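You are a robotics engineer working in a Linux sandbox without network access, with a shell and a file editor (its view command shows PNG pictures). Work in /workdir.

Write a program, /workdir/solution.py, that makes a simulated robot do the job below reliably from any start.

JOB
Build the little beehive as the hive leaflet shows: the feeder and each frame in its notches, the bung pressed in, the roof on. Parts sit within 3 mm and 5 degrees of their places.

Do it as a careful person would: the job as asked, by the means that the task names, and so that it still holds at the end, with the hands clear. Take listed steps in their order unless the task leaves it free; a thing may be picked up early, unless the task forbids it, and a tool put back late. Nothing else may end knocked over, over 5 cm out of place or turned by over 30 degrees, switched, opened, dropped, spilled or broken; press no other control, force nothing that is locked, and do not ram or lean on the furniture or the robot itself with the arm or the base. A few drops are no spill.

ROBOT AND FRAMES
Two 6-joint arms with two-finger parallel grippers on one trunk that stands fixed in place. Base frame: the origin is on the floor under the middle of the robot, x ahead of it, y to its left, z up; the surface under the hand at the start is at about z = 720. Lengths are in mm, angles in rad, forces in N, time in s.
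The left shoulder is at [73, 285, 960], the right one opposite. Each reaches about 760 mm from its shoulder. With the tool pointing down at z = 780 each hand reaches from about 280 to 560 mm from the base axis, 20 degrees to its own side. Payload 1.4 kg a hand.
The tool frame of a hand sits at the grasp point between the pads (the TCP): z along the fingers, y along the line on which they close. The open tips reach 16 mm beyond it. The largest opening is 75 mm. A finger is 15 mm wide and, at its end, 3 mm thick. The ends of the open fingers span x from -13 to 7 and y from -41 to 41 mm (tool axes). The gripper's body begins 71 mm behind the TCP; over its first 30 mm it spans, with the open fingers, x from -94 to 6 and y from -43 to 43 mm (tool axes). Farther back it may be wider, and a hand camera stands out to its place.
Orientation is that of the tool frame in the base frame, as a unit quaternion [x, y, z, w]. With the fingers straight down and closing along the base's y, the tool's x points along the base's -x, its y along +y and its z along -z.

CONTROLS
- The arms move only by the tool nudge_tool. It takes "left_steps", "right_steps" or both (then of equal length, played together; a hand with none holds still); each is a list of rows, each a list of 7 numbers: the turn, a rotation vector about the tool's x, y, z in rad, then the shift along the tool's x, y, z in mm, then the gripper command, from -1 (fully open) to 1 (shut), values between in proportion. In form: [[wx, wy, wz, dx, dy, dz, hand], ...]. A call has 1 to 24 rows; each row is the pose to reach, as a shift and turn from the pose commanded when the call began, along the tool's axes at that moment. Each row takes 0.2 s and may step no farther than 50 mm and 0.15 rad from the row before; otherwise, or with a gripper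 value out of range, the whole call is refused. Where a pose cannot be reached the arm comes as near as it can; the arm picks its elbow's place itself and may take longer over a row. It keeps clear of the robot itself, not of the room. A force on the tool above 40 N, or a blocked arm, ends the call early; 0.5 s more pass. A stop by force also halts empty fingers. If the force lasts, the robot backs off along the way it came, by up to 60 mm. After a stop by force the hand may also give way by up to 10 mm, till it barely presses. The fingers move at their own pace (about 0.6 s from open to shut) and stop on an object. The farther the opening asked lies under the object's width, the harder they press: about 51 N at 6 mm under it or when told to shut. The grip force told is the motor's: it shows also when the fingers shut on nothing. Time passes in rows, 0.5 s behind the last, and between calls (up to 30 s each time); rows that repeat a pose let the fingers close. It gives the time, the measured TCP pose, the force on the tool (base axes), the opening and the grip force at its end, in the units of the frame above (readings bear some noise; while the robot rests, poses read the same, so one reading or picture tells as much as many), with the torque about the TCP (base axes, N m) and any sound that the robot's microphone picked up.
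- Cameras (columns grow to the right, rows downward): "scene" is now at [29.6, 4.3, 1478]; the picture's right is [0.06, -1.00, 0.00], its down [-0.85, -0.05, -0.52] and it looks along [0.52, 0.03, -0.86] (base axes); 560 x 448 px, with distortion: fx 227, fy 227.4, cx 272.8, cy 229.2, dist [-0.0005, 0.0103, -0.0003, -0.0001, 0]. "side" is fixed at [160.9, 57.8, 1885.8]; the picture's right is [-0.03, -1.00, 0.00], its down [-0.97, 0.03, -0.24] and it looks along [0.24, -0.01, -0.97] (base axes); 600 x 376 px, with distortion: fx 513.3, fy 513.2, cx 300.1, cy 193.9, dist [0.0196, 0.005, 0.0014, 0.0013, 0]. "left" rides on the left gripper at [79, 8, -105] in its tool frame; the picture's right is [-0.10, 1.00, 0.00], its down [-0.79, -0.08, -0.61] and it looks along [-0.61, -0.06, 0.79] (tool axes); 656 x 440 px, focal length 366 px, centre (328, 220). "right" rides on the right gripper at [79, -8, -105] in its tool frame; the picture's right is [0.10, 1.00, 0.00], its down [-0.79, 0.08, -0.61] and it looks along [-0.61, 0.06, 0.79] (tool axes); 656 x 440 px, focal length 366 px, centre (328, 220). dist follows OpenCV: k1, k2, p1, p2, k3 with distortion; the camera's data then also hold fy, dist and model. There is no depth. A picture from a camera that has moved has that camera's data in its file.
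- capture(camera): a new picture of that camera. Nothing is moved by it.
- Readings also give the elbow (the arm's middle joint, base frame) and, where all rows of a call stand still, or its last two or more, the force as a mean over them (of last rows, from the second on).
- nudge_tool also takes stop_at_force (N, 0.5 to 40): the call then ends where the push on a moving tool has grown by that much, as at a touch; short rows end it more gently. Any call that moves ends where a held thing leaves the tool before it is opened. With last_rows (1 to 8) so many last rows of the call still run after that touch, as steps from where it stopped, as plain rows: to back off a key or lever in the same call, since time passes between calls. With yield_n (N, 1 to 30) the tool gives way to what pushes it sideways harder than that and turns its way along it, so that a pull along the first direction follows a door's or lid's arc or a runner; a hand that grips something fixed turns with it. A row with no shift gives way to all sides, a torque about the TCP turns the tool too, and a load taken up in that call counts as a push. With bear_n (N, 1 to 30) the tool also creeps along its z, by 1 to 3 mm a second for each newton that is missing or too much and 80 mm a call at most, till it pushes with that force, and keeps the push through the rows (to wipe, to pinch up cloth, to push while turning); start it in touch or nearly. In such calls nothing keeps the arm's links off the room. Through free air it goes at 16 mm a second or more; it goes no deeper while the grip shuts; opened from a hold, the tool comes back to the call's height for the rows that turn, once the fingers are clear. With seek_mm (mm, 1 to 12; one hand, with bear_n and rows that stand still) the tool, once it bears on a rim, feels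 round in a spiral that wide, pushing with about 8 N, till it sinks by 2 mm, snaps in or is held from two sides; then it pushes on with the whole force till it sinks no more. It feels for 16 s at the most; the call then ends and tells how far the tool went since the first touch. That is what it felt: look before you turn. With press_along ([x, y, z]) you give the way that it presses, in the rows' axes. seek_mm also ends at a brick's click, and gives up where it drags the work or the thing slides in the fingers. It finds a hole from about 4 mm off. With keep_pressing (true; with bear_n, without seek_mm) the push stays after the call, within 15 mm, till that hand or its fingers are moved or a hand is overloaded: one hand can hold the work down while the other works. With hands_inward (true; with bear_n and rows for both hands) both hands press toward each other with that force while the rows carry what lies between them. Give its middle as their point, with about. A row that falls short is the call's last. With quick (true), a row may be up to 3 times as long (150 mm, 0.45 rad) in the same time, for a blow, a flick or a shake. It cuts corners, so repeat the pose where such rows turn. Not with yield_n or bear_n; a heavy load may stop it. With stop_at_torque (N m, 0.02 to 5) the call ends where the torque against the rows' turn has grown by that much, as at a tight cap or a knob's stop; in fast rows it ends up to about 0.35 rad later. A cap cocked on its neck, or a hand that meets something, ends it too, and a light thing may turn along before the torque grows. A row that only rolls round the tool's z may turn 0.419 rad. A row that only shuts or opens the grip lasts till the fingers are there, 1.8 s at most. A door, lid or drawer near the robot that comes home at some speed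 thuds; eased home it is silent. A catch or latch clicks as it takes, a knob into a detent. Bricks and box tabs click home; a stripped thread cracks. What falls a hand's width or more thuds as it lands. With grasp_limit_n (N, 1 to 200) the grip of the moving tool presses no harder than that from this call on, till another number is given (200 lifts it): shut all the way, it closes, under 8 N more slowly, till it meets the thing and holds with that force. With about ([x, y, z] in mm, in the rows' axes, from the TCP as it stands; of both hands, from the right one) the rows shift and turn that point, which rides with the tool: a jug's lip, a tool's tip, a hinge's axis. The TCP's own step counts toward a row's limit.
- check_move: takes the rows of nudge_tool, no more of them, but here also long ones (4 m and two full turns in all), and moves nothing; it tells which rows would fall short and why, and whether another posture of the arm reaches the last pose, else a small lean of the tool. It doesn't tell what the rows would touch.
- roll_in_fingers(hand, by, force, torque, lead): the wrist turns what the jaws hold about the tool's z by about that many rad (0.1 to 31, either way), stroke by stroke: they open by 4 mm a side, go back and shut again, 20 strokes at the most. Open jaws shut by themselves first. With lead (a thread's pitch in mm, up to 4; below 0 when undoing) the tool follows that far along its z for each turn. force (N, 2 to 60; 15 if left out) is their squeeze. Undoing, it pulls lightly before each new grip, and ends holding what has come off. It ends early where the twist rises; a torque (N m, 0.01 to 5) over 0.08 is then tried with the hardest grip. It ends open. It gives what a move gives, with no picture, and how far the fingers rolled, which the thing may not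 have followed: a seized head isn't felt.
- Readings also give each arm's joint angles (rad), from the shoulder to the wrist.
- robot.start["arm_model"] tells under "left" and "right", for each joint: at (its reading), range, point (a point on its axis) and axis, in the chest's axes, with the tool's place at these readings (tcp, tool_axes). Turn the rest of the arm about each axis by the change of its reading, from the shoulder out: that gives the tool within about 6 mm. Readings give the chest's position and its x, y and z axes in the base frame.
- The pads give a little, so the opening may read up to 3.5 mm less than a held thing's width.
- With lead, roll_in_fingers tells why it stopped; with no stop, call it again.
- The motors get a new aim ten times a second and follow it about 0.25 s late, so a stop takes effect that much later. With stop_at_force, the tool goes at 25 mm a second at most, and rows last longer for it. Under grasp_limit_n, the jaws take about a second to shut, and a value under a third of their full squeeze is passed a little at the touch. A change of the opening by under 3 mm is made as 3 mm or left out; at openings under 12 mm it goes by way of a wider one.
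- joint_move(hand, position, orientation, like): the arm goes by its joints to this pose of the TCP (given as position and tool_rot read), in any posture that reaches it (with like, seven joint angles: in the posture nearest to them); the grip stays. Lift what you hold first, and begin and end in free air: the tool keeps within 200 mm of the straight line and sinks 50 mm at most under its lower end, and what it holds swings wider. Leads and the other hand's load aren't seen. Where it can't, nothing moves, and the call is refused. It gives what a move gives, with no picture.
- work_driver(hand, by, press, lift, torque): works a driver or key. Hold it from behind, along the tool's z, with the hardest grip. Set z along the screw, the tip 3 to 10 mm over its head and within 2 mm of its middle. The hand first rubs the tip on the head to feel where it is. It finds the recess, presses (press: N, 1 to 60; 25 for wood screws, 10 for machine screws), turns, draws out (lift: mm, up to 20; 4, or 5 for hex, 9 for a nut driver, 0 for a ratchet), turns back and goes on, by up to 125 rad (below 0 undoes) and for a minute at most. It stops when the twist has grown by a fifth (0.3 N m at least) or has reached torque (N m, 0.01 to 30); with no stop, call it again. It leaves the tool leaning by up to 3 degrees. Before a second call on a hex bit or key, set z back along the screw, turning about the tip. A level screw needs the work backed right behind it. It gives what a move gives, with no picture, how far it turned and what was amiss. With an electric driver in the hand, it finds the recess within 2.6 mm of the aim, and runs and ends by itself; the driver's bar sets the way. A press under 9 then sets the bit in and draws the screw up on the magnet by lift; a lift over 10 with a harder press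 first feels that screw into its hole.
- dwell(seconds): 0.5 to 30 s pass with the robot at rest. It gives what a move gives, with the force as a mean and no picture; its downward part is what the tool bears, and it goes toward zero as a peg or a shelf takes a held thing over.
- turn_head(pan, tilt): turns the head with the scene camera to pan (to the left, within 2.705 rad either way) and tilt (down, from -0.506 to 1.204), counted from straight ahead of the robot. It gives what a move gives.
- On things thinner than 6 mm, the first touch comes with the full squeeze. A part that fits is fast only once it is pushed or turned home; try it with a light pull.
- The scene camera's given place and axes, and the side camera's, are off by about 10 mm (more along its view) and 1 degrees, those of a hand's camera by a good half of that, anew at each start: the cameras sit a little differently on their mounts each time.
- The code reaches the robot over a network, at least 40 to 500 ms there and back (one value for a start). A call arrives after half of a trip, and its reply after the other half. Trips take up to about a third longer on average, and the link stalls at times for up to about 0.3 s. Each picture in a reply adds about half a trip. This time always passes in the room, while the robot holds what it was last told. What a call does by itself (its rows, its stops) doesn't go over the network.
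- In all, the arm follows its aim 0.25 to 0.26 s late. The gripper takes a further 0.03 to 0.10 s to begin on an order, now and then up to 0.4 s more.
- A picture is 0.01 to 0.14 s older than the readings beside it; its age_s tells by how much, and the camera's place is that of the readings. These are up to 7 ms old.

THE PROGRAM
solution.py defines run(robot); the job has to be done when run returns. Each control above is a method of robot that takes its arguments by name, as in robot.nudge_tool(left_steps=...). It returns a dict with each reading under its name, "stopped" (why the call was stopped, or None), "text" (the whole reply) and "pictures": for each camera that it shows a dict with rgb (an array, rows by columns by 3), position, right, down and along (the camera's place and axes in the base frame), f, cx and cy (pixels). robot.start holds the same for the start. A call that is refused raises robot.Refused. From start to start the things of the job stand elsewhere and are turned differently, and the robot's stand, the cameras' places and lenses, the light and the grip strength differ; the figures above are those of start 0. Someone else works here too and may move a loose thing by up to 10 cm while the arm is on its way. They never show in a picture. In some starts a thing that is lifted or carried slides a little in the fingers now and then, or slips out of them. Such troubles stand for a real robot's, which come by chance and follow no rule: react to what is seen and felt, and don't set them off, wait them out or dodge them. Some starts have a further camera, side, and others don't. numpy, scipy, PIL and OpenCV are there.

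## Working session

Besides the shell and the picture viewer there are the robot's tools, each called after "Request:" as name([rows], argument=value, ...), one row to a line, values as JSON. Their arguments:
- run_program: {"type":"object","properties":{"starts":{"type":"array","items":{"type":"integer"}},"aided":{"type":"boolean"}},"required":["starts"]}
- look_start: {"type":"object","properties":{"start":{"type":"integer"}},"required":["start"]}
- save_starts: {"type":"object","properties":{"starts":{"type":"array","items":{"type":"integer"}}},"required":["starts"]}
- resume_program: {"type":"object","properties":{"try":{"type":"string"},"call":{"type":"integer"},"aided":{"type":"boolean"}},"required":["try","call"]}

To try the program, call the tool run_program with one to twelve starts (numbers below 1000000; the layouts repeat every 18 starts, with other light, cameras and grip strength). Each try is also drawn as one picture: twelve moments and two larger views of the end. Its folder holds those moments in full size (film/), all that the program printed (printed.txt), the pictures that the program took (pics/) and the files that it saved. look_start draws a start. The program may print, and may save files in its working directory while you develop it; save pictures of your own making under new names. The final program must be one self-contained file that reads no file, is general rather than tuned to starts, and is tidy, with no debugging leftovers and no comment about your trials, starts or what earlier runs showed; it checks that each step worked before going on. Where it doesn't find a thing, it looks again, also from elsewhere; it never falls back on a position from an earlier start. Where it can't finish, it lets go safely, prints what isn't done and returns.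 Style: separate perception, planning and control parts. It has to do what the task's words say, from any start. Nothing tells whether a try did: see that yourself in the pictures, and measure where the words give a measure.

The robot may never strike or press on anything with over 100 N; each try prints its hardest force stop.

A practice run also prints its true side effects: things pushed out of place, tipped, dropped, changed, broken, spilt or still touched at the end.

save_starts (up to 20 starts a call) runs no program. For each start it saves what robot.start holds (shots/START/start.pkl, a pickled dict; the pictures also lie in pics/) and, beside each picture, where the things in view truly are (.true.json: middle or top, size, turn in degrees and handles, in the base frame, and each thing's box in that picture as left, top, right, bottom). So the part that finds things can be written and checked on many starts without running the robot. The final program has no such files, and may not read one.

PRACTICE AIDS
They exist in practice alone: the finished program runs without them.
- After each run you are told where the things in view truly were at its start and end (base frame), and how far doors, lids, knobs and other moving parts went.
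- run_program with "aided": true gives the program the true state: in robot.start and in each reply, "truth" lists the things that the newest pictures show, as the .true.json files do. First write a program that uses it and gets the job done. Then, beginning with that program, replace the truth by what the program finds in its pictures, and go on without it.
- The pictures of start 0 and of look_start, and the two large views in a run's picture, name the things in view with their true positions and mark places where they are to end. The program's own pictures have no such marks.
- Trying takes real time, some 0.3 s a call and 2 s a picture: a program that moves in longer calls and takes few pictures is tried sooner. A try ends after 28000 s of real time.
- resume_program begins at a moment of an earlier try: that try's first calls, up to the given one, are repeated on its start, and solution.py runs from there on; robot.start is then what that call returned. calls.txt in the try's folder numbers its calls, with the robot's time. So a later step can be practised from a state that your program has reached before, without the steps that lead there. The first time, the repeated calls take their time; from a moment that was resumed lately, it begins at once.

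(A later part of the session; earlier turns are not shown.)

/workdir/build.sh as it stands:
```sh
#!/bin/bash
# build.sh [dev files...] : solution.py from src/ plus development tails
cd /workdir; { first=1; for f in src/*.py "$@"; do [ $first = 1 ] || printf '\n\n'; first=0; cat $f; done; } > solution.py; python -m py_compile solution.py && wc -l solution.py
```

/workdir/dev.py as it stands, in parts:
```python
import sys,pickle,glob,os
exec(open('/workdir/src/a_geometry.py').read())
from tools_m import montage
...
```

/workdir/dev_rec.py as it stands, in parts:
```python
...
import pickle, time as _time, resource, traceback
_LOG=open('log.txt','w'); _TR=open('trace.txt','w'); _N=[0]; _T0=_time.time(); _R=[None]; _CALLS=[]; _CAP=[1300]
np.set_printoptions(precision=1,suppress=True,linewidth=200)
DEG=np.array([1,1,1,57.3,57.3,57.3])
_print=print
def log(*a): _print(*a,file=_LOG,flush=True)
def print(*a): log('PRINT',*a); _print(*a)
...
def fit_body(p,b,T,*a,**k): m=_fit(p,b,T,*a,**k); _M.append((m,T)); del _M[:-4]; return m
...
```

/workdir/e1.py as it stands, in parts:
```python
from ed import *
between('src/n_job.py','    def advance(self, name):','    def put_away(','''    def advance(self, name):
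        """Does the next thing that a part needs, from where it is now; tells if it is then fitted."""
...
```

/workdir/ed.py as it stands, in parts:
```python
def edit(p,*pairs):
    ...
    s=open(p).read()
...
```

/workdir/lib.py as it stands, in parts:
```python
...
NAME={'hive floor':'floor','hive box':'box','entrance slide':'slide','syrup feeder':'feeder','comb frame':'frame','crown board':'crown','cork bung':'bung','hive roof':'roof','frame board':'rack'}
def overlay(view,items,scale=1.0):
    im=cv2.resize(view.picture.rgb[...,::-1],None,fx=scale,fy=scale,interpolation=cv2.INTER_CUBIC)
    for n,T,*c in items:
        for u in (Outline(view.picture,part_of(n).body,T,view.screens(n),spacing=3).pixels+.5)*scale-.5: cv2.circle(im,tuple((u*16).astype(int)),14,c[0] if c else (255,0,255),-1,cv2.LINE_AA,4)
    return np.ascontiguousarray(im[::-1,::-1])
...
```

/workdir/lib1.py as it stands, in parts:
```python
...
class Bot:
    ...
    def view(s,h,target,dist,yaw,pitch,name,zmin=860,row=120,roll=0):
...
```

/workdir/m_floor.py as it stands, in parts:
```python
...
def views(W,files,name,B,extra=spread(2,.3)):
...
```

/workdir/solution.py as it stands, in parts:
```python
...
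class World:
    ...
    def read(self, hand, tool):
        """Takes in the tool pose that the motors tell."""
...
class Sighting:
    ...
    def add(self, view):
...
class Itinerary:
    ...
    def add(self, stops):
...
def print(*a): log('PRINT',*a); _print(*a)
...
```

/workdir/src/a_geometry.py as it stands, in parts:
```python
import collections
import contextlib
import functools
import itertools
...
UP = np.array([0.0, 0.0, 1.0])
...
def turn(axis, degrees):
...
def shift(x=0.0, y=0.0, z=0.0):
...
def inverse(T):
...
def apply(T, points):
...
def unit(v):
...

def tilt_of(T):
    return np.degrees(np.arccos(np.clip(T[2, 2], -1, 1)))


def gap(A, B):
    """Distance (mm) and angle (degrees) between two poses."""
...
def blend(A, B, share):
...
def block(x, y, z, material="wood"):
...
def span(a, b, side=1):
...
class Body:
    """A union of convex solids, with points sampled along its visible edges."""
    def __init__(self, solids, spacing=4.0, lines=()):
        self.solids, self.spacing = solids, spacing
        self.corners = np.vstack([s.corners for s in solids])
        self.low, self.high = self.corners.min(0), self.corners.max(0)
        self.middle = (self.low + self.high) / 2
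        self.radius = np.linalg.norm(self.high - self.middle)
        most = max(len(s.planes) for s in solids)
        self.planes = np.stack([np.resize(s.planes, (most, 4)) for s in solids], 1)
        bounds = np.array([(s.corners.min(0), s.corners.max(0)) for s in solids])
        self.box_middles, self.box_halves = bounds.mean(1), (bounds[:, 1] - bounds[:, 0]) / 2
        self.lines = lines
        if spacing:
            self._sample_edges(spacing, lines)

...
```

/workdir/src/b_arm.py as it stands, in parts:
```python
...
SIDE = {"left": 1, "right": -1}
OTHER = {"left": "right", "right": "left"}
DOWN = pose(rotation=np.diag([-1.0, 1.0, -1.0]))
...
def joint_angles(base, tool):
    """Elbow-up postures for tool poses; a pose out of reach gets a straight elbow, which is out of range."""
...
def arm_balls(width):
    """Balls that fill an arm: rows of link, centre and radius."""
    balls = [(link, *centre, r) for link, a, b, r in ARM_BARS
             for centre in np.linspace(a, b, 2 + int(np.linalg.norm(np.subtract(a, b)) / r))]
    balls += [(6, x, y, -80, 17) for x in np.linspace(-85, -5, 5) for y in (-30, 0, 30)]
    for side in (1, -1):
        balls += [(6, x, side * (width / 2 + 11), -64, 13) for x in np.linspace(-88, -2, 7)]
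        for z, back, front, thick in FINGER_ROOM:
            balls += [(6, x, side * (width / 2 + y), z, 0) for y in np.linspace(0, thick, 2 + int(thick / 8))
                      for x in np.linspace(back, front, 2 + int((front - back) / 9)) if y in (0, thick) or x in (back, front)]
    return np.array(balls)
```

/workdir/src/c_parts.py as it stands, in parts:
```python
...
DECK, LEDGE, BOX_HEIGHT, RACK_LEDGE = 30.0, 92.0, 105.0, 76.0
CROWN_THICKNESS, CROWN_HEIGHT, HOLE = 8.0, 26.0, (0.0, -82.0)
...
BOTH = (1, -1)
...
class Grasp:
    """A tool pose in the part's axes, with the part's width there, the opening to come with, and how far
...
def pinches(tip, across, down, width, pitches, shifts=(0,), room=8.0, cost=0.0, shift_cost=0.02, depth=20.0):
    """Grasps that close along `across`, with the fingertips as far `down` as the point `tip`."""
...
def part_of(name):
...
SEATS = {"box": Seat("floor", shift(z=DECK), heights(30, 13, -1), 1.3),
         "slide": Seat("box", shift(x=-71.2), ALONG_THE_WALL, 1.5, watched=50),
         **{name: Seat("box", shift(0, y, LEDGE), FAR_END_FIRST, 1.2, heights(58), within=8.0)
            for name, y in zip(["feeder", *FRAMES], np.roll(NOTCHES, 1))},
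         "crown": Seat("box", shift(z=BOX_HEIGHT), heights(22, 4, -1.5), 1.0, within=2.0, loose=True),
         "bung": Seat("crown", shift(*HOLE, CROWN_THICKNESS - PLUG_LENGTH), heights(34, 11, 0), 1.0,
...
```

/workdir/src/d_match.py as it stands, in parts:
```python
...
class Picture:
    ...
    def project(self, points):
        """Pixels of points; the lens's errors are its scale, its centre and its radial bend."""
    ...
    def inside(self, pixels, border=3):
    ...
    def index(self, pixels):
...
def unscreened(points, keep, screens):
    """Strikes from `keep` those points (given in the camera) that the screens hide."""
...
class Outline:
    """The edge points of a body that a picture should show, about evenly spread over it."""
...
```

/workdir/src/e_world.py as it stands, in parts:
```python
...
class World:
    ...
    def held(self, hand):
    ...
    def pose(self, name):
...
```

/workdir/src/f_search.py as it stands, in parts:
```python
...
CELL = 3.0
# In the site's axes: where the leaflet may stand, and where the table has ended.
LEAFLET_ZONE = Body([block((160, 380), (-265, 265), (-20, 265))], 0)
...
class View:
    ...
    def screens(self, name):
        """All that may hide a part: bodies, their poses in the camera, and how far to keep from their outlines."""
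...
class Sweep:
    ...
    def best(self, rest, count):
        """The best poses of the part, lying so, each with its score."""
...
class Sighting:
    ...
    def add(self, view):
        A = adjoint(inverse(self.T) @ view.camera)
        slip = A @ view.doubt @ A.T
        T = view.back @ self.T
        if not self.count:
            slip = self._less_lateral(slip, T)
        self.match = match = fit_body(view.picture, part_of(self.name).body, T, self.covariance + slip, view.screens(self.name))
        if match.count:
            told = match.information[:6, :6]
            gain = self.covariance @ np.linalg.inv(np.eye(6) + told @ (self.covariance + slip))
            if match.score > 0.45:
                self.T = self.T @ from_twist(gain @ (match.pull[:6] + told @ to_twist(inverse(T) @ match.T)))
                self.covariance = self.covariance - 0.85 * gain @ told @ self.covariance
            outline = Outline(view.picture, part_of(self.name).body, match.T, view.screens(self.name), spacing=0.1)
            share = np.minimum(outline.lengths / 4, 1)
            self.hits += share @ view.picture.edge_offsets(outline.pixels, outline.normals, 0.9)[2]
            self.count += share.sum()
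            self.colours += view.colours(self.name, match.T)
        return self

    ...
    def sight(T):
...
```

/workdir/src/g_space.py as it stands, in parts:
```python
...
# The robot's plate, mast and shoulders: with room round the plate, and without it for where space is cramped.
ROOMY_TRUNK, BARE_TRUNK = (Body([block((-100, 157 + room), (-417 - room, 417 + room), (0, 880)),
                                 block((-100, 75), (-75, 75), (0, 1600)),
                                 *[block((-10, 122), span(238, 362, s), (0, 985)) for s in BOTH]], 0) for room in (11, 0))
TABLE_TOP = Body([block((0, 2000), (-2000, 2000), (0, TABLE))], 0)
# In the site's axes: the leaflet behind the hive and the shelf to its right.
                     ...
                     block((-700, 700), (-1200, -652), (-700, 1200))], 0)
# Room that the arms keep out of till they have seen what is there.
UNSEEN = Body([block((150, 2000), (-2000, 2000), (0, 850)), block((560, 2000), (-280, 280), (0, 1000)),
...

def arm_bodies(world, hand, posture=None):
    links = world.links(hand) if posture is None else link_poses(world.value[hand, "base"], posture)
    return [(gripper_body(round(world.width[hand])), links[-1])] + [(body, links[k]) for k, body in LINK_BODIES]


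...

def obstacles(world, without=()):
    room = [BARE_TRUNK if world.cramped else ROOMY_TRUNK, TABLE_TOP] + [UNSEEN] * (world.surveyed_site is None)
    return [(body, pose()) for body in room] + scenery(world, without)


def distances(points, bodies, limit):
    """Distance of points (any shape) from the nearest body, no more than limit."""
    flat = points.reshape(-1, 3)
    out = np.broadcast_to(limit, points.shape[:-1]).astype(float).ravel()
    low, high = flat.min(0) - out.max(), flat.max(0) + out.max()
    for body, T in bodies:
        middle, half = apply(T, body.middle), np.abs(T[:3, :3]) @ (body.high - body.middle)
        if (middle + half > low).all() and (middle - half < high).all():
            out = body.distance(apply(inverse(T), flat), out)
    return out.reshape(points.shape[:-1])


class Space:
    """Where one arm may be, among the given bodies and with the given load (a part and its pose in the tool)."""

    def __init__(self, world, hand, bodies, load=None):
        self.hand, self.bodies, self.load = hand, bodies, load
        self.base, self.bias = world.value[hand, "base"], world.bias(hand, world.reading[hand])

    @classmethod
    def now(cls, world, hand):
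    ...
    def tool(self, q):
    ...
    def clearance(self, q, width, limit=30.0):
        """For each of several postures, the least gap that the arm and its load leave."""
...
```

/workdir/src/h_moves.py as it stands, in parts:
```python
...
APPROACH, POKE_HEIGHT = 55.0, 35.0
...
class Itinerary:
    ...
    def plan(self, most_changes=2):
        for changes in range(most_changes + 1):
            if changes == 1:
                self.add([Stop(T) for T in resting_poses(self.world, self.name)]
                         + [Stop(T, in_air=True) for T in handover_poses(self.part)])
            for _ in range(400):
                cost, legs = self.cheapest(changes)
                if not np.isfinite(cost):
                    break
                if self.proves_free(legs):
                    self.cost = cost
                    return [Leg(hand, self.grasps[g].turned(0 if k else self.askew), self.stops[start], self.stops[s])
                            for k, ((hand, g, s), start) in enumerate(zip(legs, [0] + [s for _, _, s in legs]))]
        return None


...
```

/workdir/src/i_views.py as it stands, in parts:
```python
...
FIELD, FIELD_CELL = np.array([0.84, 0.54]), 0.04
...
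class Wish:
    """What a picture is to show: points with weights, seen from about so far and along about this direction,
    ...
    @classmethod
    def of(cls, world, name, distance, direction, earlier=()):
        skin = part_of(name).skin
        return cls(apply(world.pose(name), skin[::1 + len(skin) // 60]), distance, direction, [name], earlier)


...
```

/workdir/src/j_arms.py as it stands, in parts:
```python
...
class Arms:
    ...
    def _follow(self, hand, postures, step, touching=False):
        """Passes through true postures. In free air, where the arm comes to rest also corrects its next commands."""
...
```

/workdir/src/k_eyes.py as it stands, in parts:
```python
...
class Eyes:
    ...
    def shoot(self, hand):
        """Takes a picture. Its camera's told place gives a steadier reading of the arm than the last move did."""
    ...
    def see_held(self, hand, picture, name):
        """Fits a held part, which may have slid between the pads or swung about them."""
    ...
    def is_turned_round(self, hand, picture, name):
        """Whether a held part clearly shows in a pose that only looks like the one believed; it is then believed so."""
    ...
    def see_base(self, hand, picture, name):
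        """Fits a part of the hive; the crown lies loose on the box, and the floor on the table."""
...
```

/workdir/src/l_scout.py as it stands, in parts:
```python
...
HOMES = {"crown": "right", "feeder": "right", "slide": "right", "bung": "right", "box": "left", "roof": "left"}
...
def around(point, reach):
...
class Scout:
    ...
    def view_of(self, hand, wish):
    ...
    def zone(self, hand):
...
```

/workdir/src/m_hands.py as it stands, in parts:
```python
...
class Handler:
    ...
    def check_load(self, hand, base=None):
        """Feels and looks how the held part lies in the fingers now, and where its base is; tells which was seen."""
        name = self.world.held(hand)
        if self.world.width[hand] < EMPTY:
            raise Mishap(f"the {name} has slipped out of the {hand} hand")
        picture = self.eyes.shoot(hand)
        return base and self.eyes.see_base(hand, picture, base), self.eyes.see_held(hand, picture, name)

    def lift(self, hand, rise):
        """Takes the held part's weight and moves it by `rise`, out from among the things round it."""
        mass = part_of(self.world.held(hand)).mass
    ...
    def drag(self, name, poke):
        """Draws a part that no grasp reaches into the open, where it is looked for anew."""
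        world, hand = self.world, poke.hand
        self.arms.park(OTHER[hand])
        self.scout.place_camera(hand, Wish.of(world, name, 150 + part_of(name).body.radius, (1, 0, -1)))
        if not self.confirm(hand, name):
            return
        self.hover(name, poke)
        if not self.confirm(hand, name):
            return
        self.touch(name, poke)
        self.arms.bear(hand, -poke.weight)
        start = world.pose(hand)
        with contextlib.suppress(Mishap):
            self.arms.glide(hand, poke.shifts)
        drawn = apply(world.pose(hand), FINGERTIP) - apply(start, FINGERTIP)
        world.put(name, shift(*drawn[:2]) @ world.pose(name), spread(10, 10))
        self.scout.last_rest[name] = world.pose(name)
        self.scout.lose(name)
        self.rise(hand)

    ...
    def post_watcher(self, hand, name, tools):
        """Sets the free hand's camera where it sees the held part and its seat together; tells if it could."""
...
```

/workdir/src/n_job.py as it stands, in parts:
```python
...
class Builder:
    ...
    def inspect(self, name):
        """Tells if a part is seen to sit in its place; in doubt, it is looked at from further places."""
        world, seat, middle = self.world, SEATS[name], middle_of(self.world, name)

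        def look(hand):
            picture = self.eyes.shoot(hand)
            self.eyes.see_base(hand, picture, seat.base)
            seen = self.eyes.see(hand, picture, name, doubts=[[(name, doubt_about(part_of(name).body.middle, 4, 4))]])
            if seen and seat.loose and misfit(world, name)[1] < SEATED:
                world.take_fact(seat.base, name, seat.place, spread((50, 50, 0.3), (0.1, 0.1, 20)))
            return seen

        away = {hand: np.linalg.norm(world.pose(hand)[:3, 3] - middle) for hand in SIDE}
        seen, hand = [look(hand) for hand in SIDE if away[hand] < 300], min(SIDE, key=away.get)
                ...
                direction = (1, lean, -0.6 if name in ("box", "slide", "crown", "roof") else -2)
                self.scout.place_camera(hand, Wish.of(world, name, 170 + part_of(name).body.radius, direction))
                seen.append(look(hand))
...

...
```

```bash
cd /workdir; ./build.sh; python - <<'EOF'
import ast,re,collections
s=open('solution.py').read(); t=ast.parse(s)
words=collections.Counter(re.findall(r'\w+',s))
names=set()
for n in ast.walk(t):
    if isinstance(n,(ast.FunctionDef,ast.ClassDef)): names.add(n.name)
    if isinstance(n,ast.Attribute) and isinstance(n.ctx,ast.Store): names.add(n.attr)
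    if isinstance(n,ast.Name) and isinstance(n.ctx,ast.Store): names.add(n.id)
print('once:',[n for n in names if words[n]<2])
loads={n.attr for n in ast.walk(t) if isinstance(n,ast.Attribute) and isinstance(n.ctx,ast.Load)}
print('attrs never read:',{n.attr for n in ast.walk(t) if isinstance(n,ast.Attribute) and isinstance(n.ctx,ast.Store)}-loads)
for f in ast.walk(t):
    if isinstance(f,ast.FunctionDef):
        st={n.id for n in ast.walk(f) if isinstance(n,ast.Name) and isinstance(n.ctx,ast.Store)}|{a.arg for a in f.args.args}
        ld={n.id for n in ast.walk(f) if isinstance(n,ast.Name) and isinstance(n.ctx,ast.Load)}
        if st-ld-{'_','self'}: print('unused in',f.name,st-ld-{'_','self'})
print(collections.Counter(min(len(l)//5*5,135) for l in s.split('\n') if len(l)>115))
EOF
awk 'length>120{print FILENAME":"FNR": "$0}' src/*.py | sed 's/^src\///' | cut -c1-200
```

```text
2828 solution.py
once: ['__len__', 'tilt_of']
attrs never read: {'lines'}
Counter({115: 36, 120: 32, 125: 9, 130: 2})
b_arm.py:137:                       for x in np.linspace(back, front, 2 + int((front - back) / 9)) if y in (0, thick) or x in (back, front)]
c_parts.py:131:     solids = [block((-59.3, 59.3), (-9.1, 9.1), (0, 10.3)), block((-46.6, 46.6), (-11.6, 11.6), (-70.3, -15.5), "paint"),
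c_parts.py:137:         grasps += [Grasp(shift(z=5.15) @ turn("x", cant) @ grasp.T, 19.5, 31, 2 + grasp.cost + abs(cant) / 20, cant=abs(cant))
c_parts.py:168:     grasps = pinches((-2.5, 0, 66), Y, X, 18, range(-60, 61, 15), room=9) + pinches((-5, 0, 67), Y, X, 18, (-65,), room=9)
c_parts.py:170:     for z, deep, cost in ((12, 1.5, 3.0), (20, 4, 1.0), (28, 6, 0.3), (38, 6, 0.0), (50, 6, 0.2), (62, 6, 0.5), (70, 6, 1.0)):
c_parts.py:202:         grasps += pinches((-69.7 * s, 0, 23), UP, s * X, 46, (-30, -15, 0, 15, 30, 45), (0, 20, -20), cost=3.0, depth=14)
f_search.py:47:         return unscreened(seen, (seen[:, 2] > 20) & self.picture.inside(self.picture.project(seen), 15), self.screens(name))
f_search.py:61:         """Per direction and pixel, how much nearer an edge of no other known thing is than usual; and where arms are."""
f_search.py:62:         near = (m[..., 2] * np.exp(-(m[..., 0] ** 2 + m[..., 1] ** 2) / 12.0) for m in map(np.float32, self.picture.maps))
f_search.py:153:                 heading, slope = np.round(np.degrees([np.arctan2(way[1], way[0]), np.arcsin(np.clip(way[2], -1, 1))]) / 15)
f_search.py:162:         return [(best[i, j], shift(self.xs[self.border + i], self.ys[self.border + j]) @ turn("z", yaws[which[i, j]]) @ rest)
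f_search.py:185:         self.match = match = fit_body(view.picture, part_of(self.name).body, T, self.covariance + slip, view.screens(self.name))
f_search.py:209:         return (self.hits + 0.3 * 25) / (self.count + 25) + 0.25 * (sum(self.colours) + 1.2) / (len(self.colours) + 2) - 0.15
g_space.py:8:                                  *[block((-10, 122), span(238, 362, s), (0, 985)) for s in BOTH]], 0) for room in (11, 0))
g_space.py:78:             own = distances(apply(inverse(poses), points[:, arm]), [(part.body, pose())], radii[arm] + limit) - radii[arm]
h_moves.py:68:     poses = [inverse(giving.T @ shift(z=-a)) @ taking.T @ shift(z=-b) for a, b in ((0, 0), (0, 20), (0, 50), (20, 0), (50, 0))]
h_moves.py:119:             self.costs[hand] = np.vstack([*self.costs[hand], *np.where(fitting & (margin > self.least_margin), cost, np.inf)])
h_moves.py:138:                 other = min(around.clearance(coming, grasp.opening, 7.0).min(), around.clearance(rising, grasp.width, 7.0).min())
h_moves.py:140:                 costs[k] += 0.2 * (4 - own) + 0.04 * (7 - other) ** 2 + 2 * max(0.2 - margin.min(), 0) if free else np.inf
h_moves.py:160:                 stops = np.flatnonzero(usable & (~in_air | (giver != taker)) & np.isfinite(taking.min(1) + self.costs[giver].min(1)))
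h_moves.py:172:         return min(((cost + self.costs[hand][0, g], legs) for hand in SIDE for g, (cost, legs) in enumerate(ways[hand])),
i_views.py:21:     cells = np.clip((seen[..., :2] / np.maximum(seen[..., 2:], 1) + FIELD) / FIELD_CELL + 1, 0, np.subtract(field.shape, 1))
i_views.py:58:     tools = np.concatenate([pose(wish.middle) @ turns @ DOWN @ pose(-apply(mount, unit([0, slope, 1]) * wish.distance * k))
j_arms.py:115:         postures = joint_angles(self.world.value[hand, "base"], np.array([blend(start, tool, share) for share in shares]))
l_scout.py:9: TOPS = {"floor": (DECK,), "box": (BOX_HEIGHT,), "rack": (RACK_LEDGE + 10,), "crown": (CROWN_THICKNESS, CROWN_HEIGHT), "roof": (46,)}
l_scout.py:38:     return bool(sightings) and sightings[0].rating > 0.58 and sightings[0].weight > rival + max(lead, 3) * (1 + rival / 400)
l_scout.py:102:         return self.view_of(hand, Wish(points, 370, (slant, 0, -1), (), earlier, np.sqrt(weights[k]) * weights[k] ** 0.3))
l_scout.py:132:                 views.append(self.view_of(hand, Wish.of(world, name, 170 + part_of(name).body.radius, (1, 0, -1), sights)))
l_scout.py:195:         found = {name: self.sight(name, views[hand], self.zone(hand), hung.get(name, ())) for name, hand in HOMES.items()}
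m_hands.py:227:             seen.append((self.eyes.see_base(OTHER[hand], picture, base), self.eyes.see_held(OTHER[hand], picture, name)))
m_hands.py:253:         watched = self.post_watcher(hand, name, [tool(pose()), tool(pose()) @ shift(z=-APPROACH - 15), tool(seat.hover)])
```

```bash
cd /workdir; python - <<'EOF'
from ed import *
edit('a_geometry.py',
('''import collections
import contextlib
''','''"""Builds the little beehive with two soft arms and their hand cameras.

Perception fits edge models of the parts to pictures; one Kalman filter learns from them both where the parts lie and
how far the arms' readings are off. Planning picks grasps, changes of grip, routes and places to look from. Control
moves the arms, feels each part into its seat and looks whether it sits before the next one is taken."""

import collections
import contextlib
'''),
('''def tilt_of(T):
    return np.degrees(np.arccos(np.clip(T[2, 2], -1, 1)))


''',''),
('''        self.lines = lines
''',''))
edit('b_arm.py',
('''            balls += [(6, x, side * (width / 2 + y), z, 0) for y in np.linspace(0, thick, 2 + int(thick / 8))
                      for x in np.linspace(back, front, 2 + int((front - back) / 9)) if y in (0, thick) or x in (back, front)]
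''','''            xs, ys = np.linspace(back, front, 2 + int((front - back) / 9)), np.linspace(0, thick, 2 + int(thick / 8))
            balls += [(6, x, side * (width / 2 + y), z, 0) for y in ys for x in xs
                      if y in (0, thick) or x in (back, front)]
'''))
edit('c_parts.py',
('''    solids = [block((-59.3, 59.3), (-9.1, 9.1), (0, 10.3)), block((-46.6, 46.6), (-11.6, 11.6), (-70.3, -15.5), "paint"),
''','''    solids = [block((-59.3, 59.3), (-9.1, 9.1), (0, 10.3)),
              block((-46.6, 46.6), (-11.6, 11.6), (-70.3, -15.5), "paint"),
'''),
('''        grasps += [Grasp(shift(z=5.15) @ turn("x", cant) @ grasp.T, 19.5, 31, 2 + grasp.cost + abs(cant) / 20, cant=abs(cant))
                   for grasp in pinches((0, 0, -12.5), Y, -UP, 18, (-10, 10, 30, 50), (0, 30, -30))]
''','''        for upright in pinches((0, 0, -12.5), Y, -UP, 18, (-10, 10, 30, 50), (0, 30, -30)):
            T = shift(z=5.15) @ turn("x", cant) @ upright.T
            grasps.append(Grasp(T, 19.5, 31, 2 + upright.cost + abs(cant) / 20, cant=abs(cant)))
'''),
('''range(-60, 61, 15), room=9) + pinches((-5, 0, 67), Y, X, 18, (-65,), room=9)
''','''range(-60, 61, 15), room=9)
    grasps += pinches((-5, 0, 67), Y, X, 18, (-65,), room=9)
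'''),
('''    for z, deep, cost in ((12, 1.5, 3.0), (20, 4, 1.0), (28, 6, 0.3), (38, 6, 0.0), (50, 6, 0.2), (62, 6, 0.5), (70, 6, 1.0)):
''','''    for z, deep, cost in ((12, 1.5, 3), (20, 4, 1), (28, 6, 0.3), (38, 6, 0), (50, 6, 0.2), (62, 6, 0.5), (70, 6, 1)):
'''),
('''46, (-30, -15, 0, 15, 30, 45), (0, 20, -20), cost=3.0, depth=14)''','''46, range(-30, 46, 15), (0, 20, -20), cost=3.0, depth=14)'''))
edit('f_search.py',
('''        return unscreened(seen, (seen[:, 2] > 20) & self.picture.inside(self.picture.project(seen), 15), self.screens(name))
''','''        framed = (seen[:, 2] > 20) & self.picture.inside(self.picture.project(seen), 15)
        return unscreened(seen, framed, self.screens(name))
'''),
('''        """Per direction and pixel, how much nearer an edge of no other known thing is than usual; and where arms are."""
        near = (m[..., 2] * np.exp(-(m[..., 0] ** 2 + m[..., 1] ** 2) / 12.0) for m in map(np.float32, self.picture.maps))
''','''        """Per direction and pixel, how much nearer an edge of no known thing is than usual; and where arms are."""
        maps = map(np.float32, self.picture.maps)
        near = (m[..., 2] * np.exp(-(m[..., 0] ** 2 + m[..., 1] ** 2) / 12.0) for m in maps)
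'''),
('''                heading, slope = np.round(np.degrees([np.arctan2(way[1], way[0]), np.arcsin(np.clip(way[2], -1, 1))]) / 15)
''','''                angles = np.degrees([np.arctan2(way[1], way[0]), np.arcsin(np.clip(way[2], -1, 1))])
                heading, slope = np.round(angles / 15)
'''),
('''        return [(best[i, j], shift(self.xs[self.border + i], self.ys[self.border + j]) @ turn("z", yaws[which[i, j]]) @ rest)
''','''        xs, ys = self.xs[self.border:], self.ys[self.border:]
        return [(best[i, j], shift(xs[i], ys[j]) @ turn("z", yaws[which[i, j]]) @ rest)
'''),
('''        self.match = match = fit_body(view.picture, part_of(self.name).body, T, self.covariance + slip, view.screens(self.name))
''','''        body, screens = part_of(self.name).body, view.screens(self.name)
        self.match = match = fit_body(view.picture, body, T, self.covariance + slip, screens)
'''),
('''Outline(view.picture, part_of(self.name).body, match.T, view.screens(self.name), spacing=0.1)''','''Outline(view.picture, body, match.T, screens, spacing=0.1)'''),
('''        return (self.hits + 0.3 * 25) / (self.count + 25) + 0.25 * (sum(self.colours) + 1.2) / (len(self.colours) + 2) - 0.15
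''','''        edges, colours = (self.hits + 0.3 * 25) / (self.count + 25), (sum(self.colours) + 1.2) / (len(self.colours) + 2)
        return edges + 0.25 * colours - 0.15
'''))
edit('g_space.py',
('''ROOMY_TRUNK, BARE_TRUNK = (Body([block((-100, 157 + room), (-417 - room, 417 + room), (0, 880)),
                                 block((-100, 75), (-75, 75), (0, 1600)),
                                 *[block((-10, 122), span(238, 362, s), (0, 985)) for s in BOTH]], 0) for room in (11, 0))
''','''UPPER_TRUNK = [block((-100, 75), (-75, 75), (0, 1600)), *[block((-10, 122), span(238, 362, s), (0, 985)) for s in BOTH]]
ROOMY_TRUNK, BARE_TRUNK = (Body([block((-100, 157 + room), (-417 - room, 417 + room), (0, 880)), *UPPER_TRUNK], 0)
                           for room in (11, 0))
'''),
('''            own = distances(apply(inverse(poses), points[:, arm]), [(part.body, pose())], radii[arm] + limit) - radii[arm]
            gaps = np.min([gaps, own.min(1), distances(apply(poses, part.skin), self.bodies, limit).min(1)], 0)
''','''            own = distances(apply(inverse(poses), points[:, arm]), [(part.body, pose())], radii[arm] + limit)
            others = distances(apply(poses, part.skin), self.bodies, limit)
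            gaps = np.min([gaps, (own - radii[arm]).min(1), others.min(1)], 0)
'''))
edit('h_moves.py',
('''    poses = [inverse(giving.T @ shift(z=-a)) @ taking.T @ shift(z=-b) for a, b in ((0, 0), (0, 20), (0, 50), (20, 0), (50, 0))]
''','''    poses = [inverse(giving.T @ shift(z=-a)) @ taking.T @ shift(z=-b)
             for a, b in ((0, 0), (0, 20), (0, 50), (20, 0), (50, 0))]
'''),
('''            self.costs[hand] = np.vstack([*self.costs[hand], *np.where(fitting & (margin > self.least_margin), cost, np.inf)])
''','''            cost[~fitting | (margin <= self.least_margin)] = np.inf
            self.costs[hand] = np.vstack([*self.costs[hand], *cost])
'''),
('''                other = min(around.clearance(coming, grasp.opening, 7.0).min(), around.clearance(rising, grasp.width, 7.0).min())
                free = min(own, other) > self.least_gap and margin.min() > self.least_margin
                costs[k] += 0.2 * (4 - own) + 0.04 * (7 - other) ** 2 + 2 * max(0.2 - margin.min(), 0) if free else np.inf
''','''                other = min(*around.clearance(coming, grasp.opening, 7.0), *around.clearance(rising, grasp.width, 7.0))
                if min(own, other) > self.least_gap and margin.min() > self.least_margin:
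                    costs[k] += 0.2 * (4 - own) + 0.04 * (7 - other) ** 2 + 2 * max(0.2 - margin.min(), 0)
                else:
                    costs[k] = np.inf
'''),
('''                stops = np.flatnonzero(usable & (~in_air | (giver != taker)) & np.isfinite(taking.min(1) + self.costs[giver].min(1)))
''','''                reached = np.isfinite(taking.min(1) + self.costs[giver].min(1))
                stops = np.flatnonzero(usable & reached & (~in_air | (giver != taker)))
'''),
('''        return min(((cost + self.costs[hand][0, g], legs) for hand in SIDE for g, (cost, legs) in enumerate(ways[hand])),
                   key=lambda way: way[0])
''','''        whole = [(cost + self.costs[hand][0, g], legs) for hand in SIDE for g, (cost, legs) in enumerate(ways[hand])]
        return min(whole, key=lambda way: way[0])
'''),
('''                    self.cost = cost
''',''))
edit('i_views.py',
('''    cells = np.clip((seen[..., :2] / np.maximum(seen[..., 2:], 1) + FIELD) / FIELD_CELL + 1, 0, np.subtract(field.shape, 1))
''','''    slopes = seen[..., :2] / np.maximum(seen[..., 2:], 1)
    cells = np.clip((slopes + FIELD) / FIELD_CELL + 1, 0, np.subtract(field.shape, 1))
'''),
('''    tools = np.concatenate([pose(wish.middle) @ turns @ DOWN @ pose(-apply(mount, unit([0, slope, 1]) * wish.distance * k))
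                            for k, slope in aims])
''','''    targets = [apply(mount, unit([0, slope, 1]) * wish.distance * k) for k, slope in aims]
    tools = np.concatenate([pose(wish.middle) @ turns @ DOWN @ pose(-target) for target in targets])
'''))
edit('j_arms.py',
('''        postures = joint_angles(self.world.value[hand, "base"], np.array([blend(start, tool, share) for share in shares]))
        self._follow(hand, postures, step, touching)
''','''        tools = np.array([blend(start, tool, share) for share in shares])
        self._follow(hand, joint_angles(self.world.value[hand, "base"], tools), step, touching)
'''))
edit('l_scout.py',
('''"rack": (RACK_LEDGE + 10,), "crown": (CROWN_THICKNESS, CROWN_HEIGHT), "roof": (46,)}''','''"rack": (RACK_LEDGE + 10,),
        "crown": (CROWN_THICKNESS, CROWN_HEIGHT), "roof": (46,)}'''),
('''    return bool(sightings) and sightings[0].rating > 0.58 and sightings[0].weight > rival + max(lead, 3) * (1 + rival / 400)
''','''    needed = rival + max(lead, 3) * (1 + rival / 400)
    return bool(sightings) and sightings[0].rating > 0.58 and sightings[0].weight > needed
'''),
('''earlier, np.sqrt(weights[k]) * weights[k] ** 0.3))''','''earlier, weights[k] ** 0.8))'''),
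('''                views.append(self.view_of(hand, Wish.of(world, name, 170 + part_of(name).body.radius, (1, 0, -1), sights)))
''','''                views.append(self.view_of(hand, Wish.of(world, name, (1, 0, -1), sights)))
'''),
('''        found = {name: self.sight(name, views[hand], self.zone(hand), hung.get(name, ())) for name, hand in HOMES.items()}
''','''        found = {name: self.sight(name, views[hand], self.zone(hand), hung.get(name, ()))
                 for name, hand in HOMES.items()}
'''))
edit('i_views.py',
('''    def of(cls, world, name, distance, direction, earlier=()):
        skin = part_of(name).skin
        return cls(apply(world.pose(name), skin[::1 + len(skin) // 60]), distance, direction, [name], earlier)
''','''    def of(cls, world, name, direction, earlier=()):
        """A close look at a whole part."""
        part = part_of(name)
        points = apply(world.pose(name), part.skin[::1 + len(part.skin) // 60])
        return cls(points, 170 + part.body.radius, direction, [name], earlier)
'''))
edit('n_job.py',('Wish.of(world, name, 170 + part_of(name).body.radius, direction)','Wish.of(world, name, direction)'))
edit('m_hands.py',
('Wish.of(world, name, 150 + part_of(name).body.radius, (1, 0, -1))','Wish.of(world, name, (1, 0, -1))'),
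('''        name = self.world.held(hand)
        base = SEATS[name].base
        seen = [self.check_load(hand, base)]
        if watched:
            picture = self.eyes.shoot(OTHER[hand])
            seen.append((self.eyes.see_base(OTHER[hand], picture, base), self.eyes.see_held(OTHER[hand], picture, name)))
            if first and self.eyes.is_turned_round(OTHER[hand], picture, name):
''','''        name, watcher = self.world.held(hand), OTHER[hand]
        base = SEATS[name].base
        seen = [self.check_load(hand, base)]
        if watched:
            picture = self.eyes.shoot(watcher)
            seen.append((self.eyes.see_base(watcher, picture, base), self.eyes.see_held(watcher, picture, name)))
            if first and self.eyes.is_turned_round(watcher, picture, name):
'''),
('''        watched = self.post_watcher(hand, name, [tool(pose()), tool(pose()) @ shift(z=-APPROACH - 15), tool(seat.hover)])
''','''        seated = tool(pose())
        watched = self.post_watcher(hand, name, [seated, seated @ shift(z=-APPROACH - 15), tool(seat.hover)])
'''))
# what the room holds belongs with the beliefs; the cameras with perception
s=open('src/g_space.py').read()
a=s.index('def arm_bodies'); b=s.index('def obstacles'); c=s.index('def distances'); d=s.index('class Space')
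moved=s[a:b]+s[c:d]; e=s.index("# In the site's axes"); f=s.index('# Room that the arms')
consts=s[e:f]; s=s[:e]+s[f:a]+s[b:c]+s[d:]; open('src/g_space.py','w').write(s)
t=open('src/e_world.py').read(); t+='\n\n'+consts+'\n\n'+moved.rstrip()+'\n'; open('src/e_world.py','w').write(t)
T='''def tilt_of(T): return np.degrees(np.arccos(np.clip(T[2, 2], -1, 1)))
'''
edit('/workdir/dev_rec.py',('_print=print\n',T+'_print=print\n'),('_CAP=[1300]','_CAP=[1900]'))
edit('/workdir/lib.py',('def overlay',T+'def overlay'))
edit('/workdir/mock.py',('def say',T+'def say'))
EOF
git --version >/dev/null 2>&1; mv src/k_eyes.py src/f_seen_eyes.py; ls src; awk 'length>120{print FILENAME":"FNR": "$0}' src/*.py; sed -n 1,25p src/g_space.py; tail -40 src/e_world.py | head -22
```

```text
a_geometry.py
b_arm.py
c_parts.py
d_match.py
e_world.py
f_search.py
f_seen_eyes.py
g_space.py
h_moves.py
i_views.py
j_arms.py
l_scout.py
m_hands.py
n_job.py
# ======================================================================================
# Planning I: free space and routes through it
# ======================================================================================

# The robot's plate, mast and shoulders: with room round the plate, and without it for where space is cramped.
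UPPER_TRUNK = [block((-100, 75), (-75, 75), (0, 1600)), *[block((-10, 122), span(238, 362, s), (0, 985)) for s in BOTH]]
ROOMY_TRUNK, BARE_TRUNK = (Body([block((-100, 157 + room), (-417 - room, 417 + room), (0, 880)), *UPPER_TRUNK], 0)
                           for room in (11, 0))
TABLE_TOP = Body([block((0, 2000), (-2000, 2000), (0, TABLE))], 0)
# Room that the arms keep out of till they have seen what is there.
UNSEEN = Body([block((150, 2000), (-2000, 2000), (0, 850)), block((560, 2000), (-280, 280), (0, 1000)),
               block((-500, 2000), (-2000, -640), (0, 2000))], 0)
TRAVEL_GAPS = (18.0, 10.0, 4.0)


def obstacles(world, without=()):
    room = [BARE_TRUNK if world.cramped else ROOMY_TRUNK, TABLE_TOP] + [UNSEEN] * (world.surveyed_site is None)
    return [(body, pose()) for body in room] + scenery(world, without)


class Space:
    """Where one arm may be, among the given bodies and with the given load (a part and its pose in the tool)."""

    def __init__(self, world, hand, bodies, load=None):
        self.hand, self.bodies, self.load = hand, bodies, load

        noise = np.pad(spread(0.15, 0.05) + match.rivalry, (0, 4))
        soften = np.linalg.inv(np.eye(10) * np.exp(12 * max(0.85 - match.score, 0)) + match.information @ noise)
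        self._update(measure, soften @ match.information, soften @ match.pull)

    def take_fact(self, a, b, T, covariance):
        """Learns that b has the pose T in a."""
        def measure():
            now, J = seen_from(self.frame(a), self.frame(b))
            return to_twist(inverse(now) @ T), J

        self._update(measure, np.linalg.inv(covariance), np.zeros(6))


# In the site's axes: the leaflet behind the hive and the shelf to its right.
SURROUNDINGS = Body([*[block((168 + 0.25 * z, 380), (-215, 215), (z, z + 55)) for z in range(0, 275, 55)],
                     block((-700, 700), (-1200, -652), (-700, 1200))], 0)


def arm_bodies(world, hand, posture=None):
    links = world.links(hand) if posture is None else link_poses(world.value[hand, "base"], posture)
    return [(gripper_body(round(world.width[hand])), links[-1])] + [(body, links[k]) for k, body in LINK_BODIES]
```

```bash
cd /workdir; export OMP_NUM_THREADS=1 OPENBLAS_NUM_THREADS=1; python mock.py 10,15 2>&1 | cut -c1-200 | grep -v "^==" ; python t10.py | head -3; ./build.sh dev_rec.py; rm -rf src_035; cp -r src src_035
```

```text
    {'slide': 'r~(w66 t75 m25) l(w18 t74 m47)', 'roof': 'l(w15 t4 m35) l(w15 t54 m33)'} 
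    ['drag roof [-24.2  -0.6   0. ]', 'The hive is built.']
    {'slide': 'r~(w66 t90 m38) l(w18 t25 m43)', 'feeder': 'r~(w10 t90 m48) l(w18 t40 m29)', 'frame 1': 'r(w18 t0 m83) l(w18 t10 m15)', 'crown': 'r(w13 t20 m21) l(w13 t30 m51)'} 
    ['drag slide [  0. -72.   0.]', 'The hive is built.']
11.36739444732666
0.81:39 [354. -75. 723.]
0.78:36 [353. -75. 727.]
2924 solution.py
```

```bash
cd /workdir; wc -l solution.py; ls runs | tail -4; diff -rq src src_035 && echo same; tail -3 solution.py | cut -c1-120
```

```text
2924 solution.py
034_start117
034_start120
034_start121
034_start122
same
    try: _run(_Rec(robot))
    except (Exception,KeyboardInterrupt): log(traceback.format_exc()); _print('CRASH')
    pickle.dump(_CALLS,open('calls.pkl','wb'))
```

```bash
cd /workdir && ls && wc -l solution.py src/*.py && ls runs | tail -5
```

```text
__pycache__
build.sh
cal.py
cmp.py
crop.py
crown.py
dev.py
dev2.py
dev_cant.py
dev_cap.py
dev_fing.py
dev_id.py
dev_k.py
dev_peek.py
dev_press.py
dev_probe.py
dev_rec.py
dev_seed.py
dev_survey.py
e1.py
ed.py
feel.py
fing.py
fitdim.py
kin0.py
lib.py
lib0.py
lib1.py
m1.py
m2.py
m3.py
m4.py
m5.py
m_box.py
m_floor.py
m_rack.py
m_rest.py
mc.py
mock.py
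mont.py
pics
reach.py
replay.py
runs
scoreview.py
shots
shots_of.py
show.py
solution.py
src
src_024
src_026
src_029
src_031
src_034
src_035
start0
stats.py
sub.py
t1.py
t10.py
t11.py
t12.py
t13.py
t2.py
t3.py
t4.py
t5.py
t6.py
t7.py
t8.py
t9.py
t_.py
tools_m.py
tr.py
truth.py
v
why.py
why2.py
why3.py
zoom.py
  2924 solution.py
   213 src/a_geometry.py
   139 src/b_arm.py
   252 src/c_parts.py
   234 src/d_match.py
   240 src/e_world.py
   266 src/f_search.py
   107 src/f_seen_eyes.py
   123 src/g_space.py
   324 src/h_moves.py
    81 src/i_views.py
   197 src/j_arms.py
   204 src/l_scout.py
   277 src/m_hands.py
   170 src/n_job.py
  5751 total
034_start115
034_start117
034_start120
034_start121
034_start122
```

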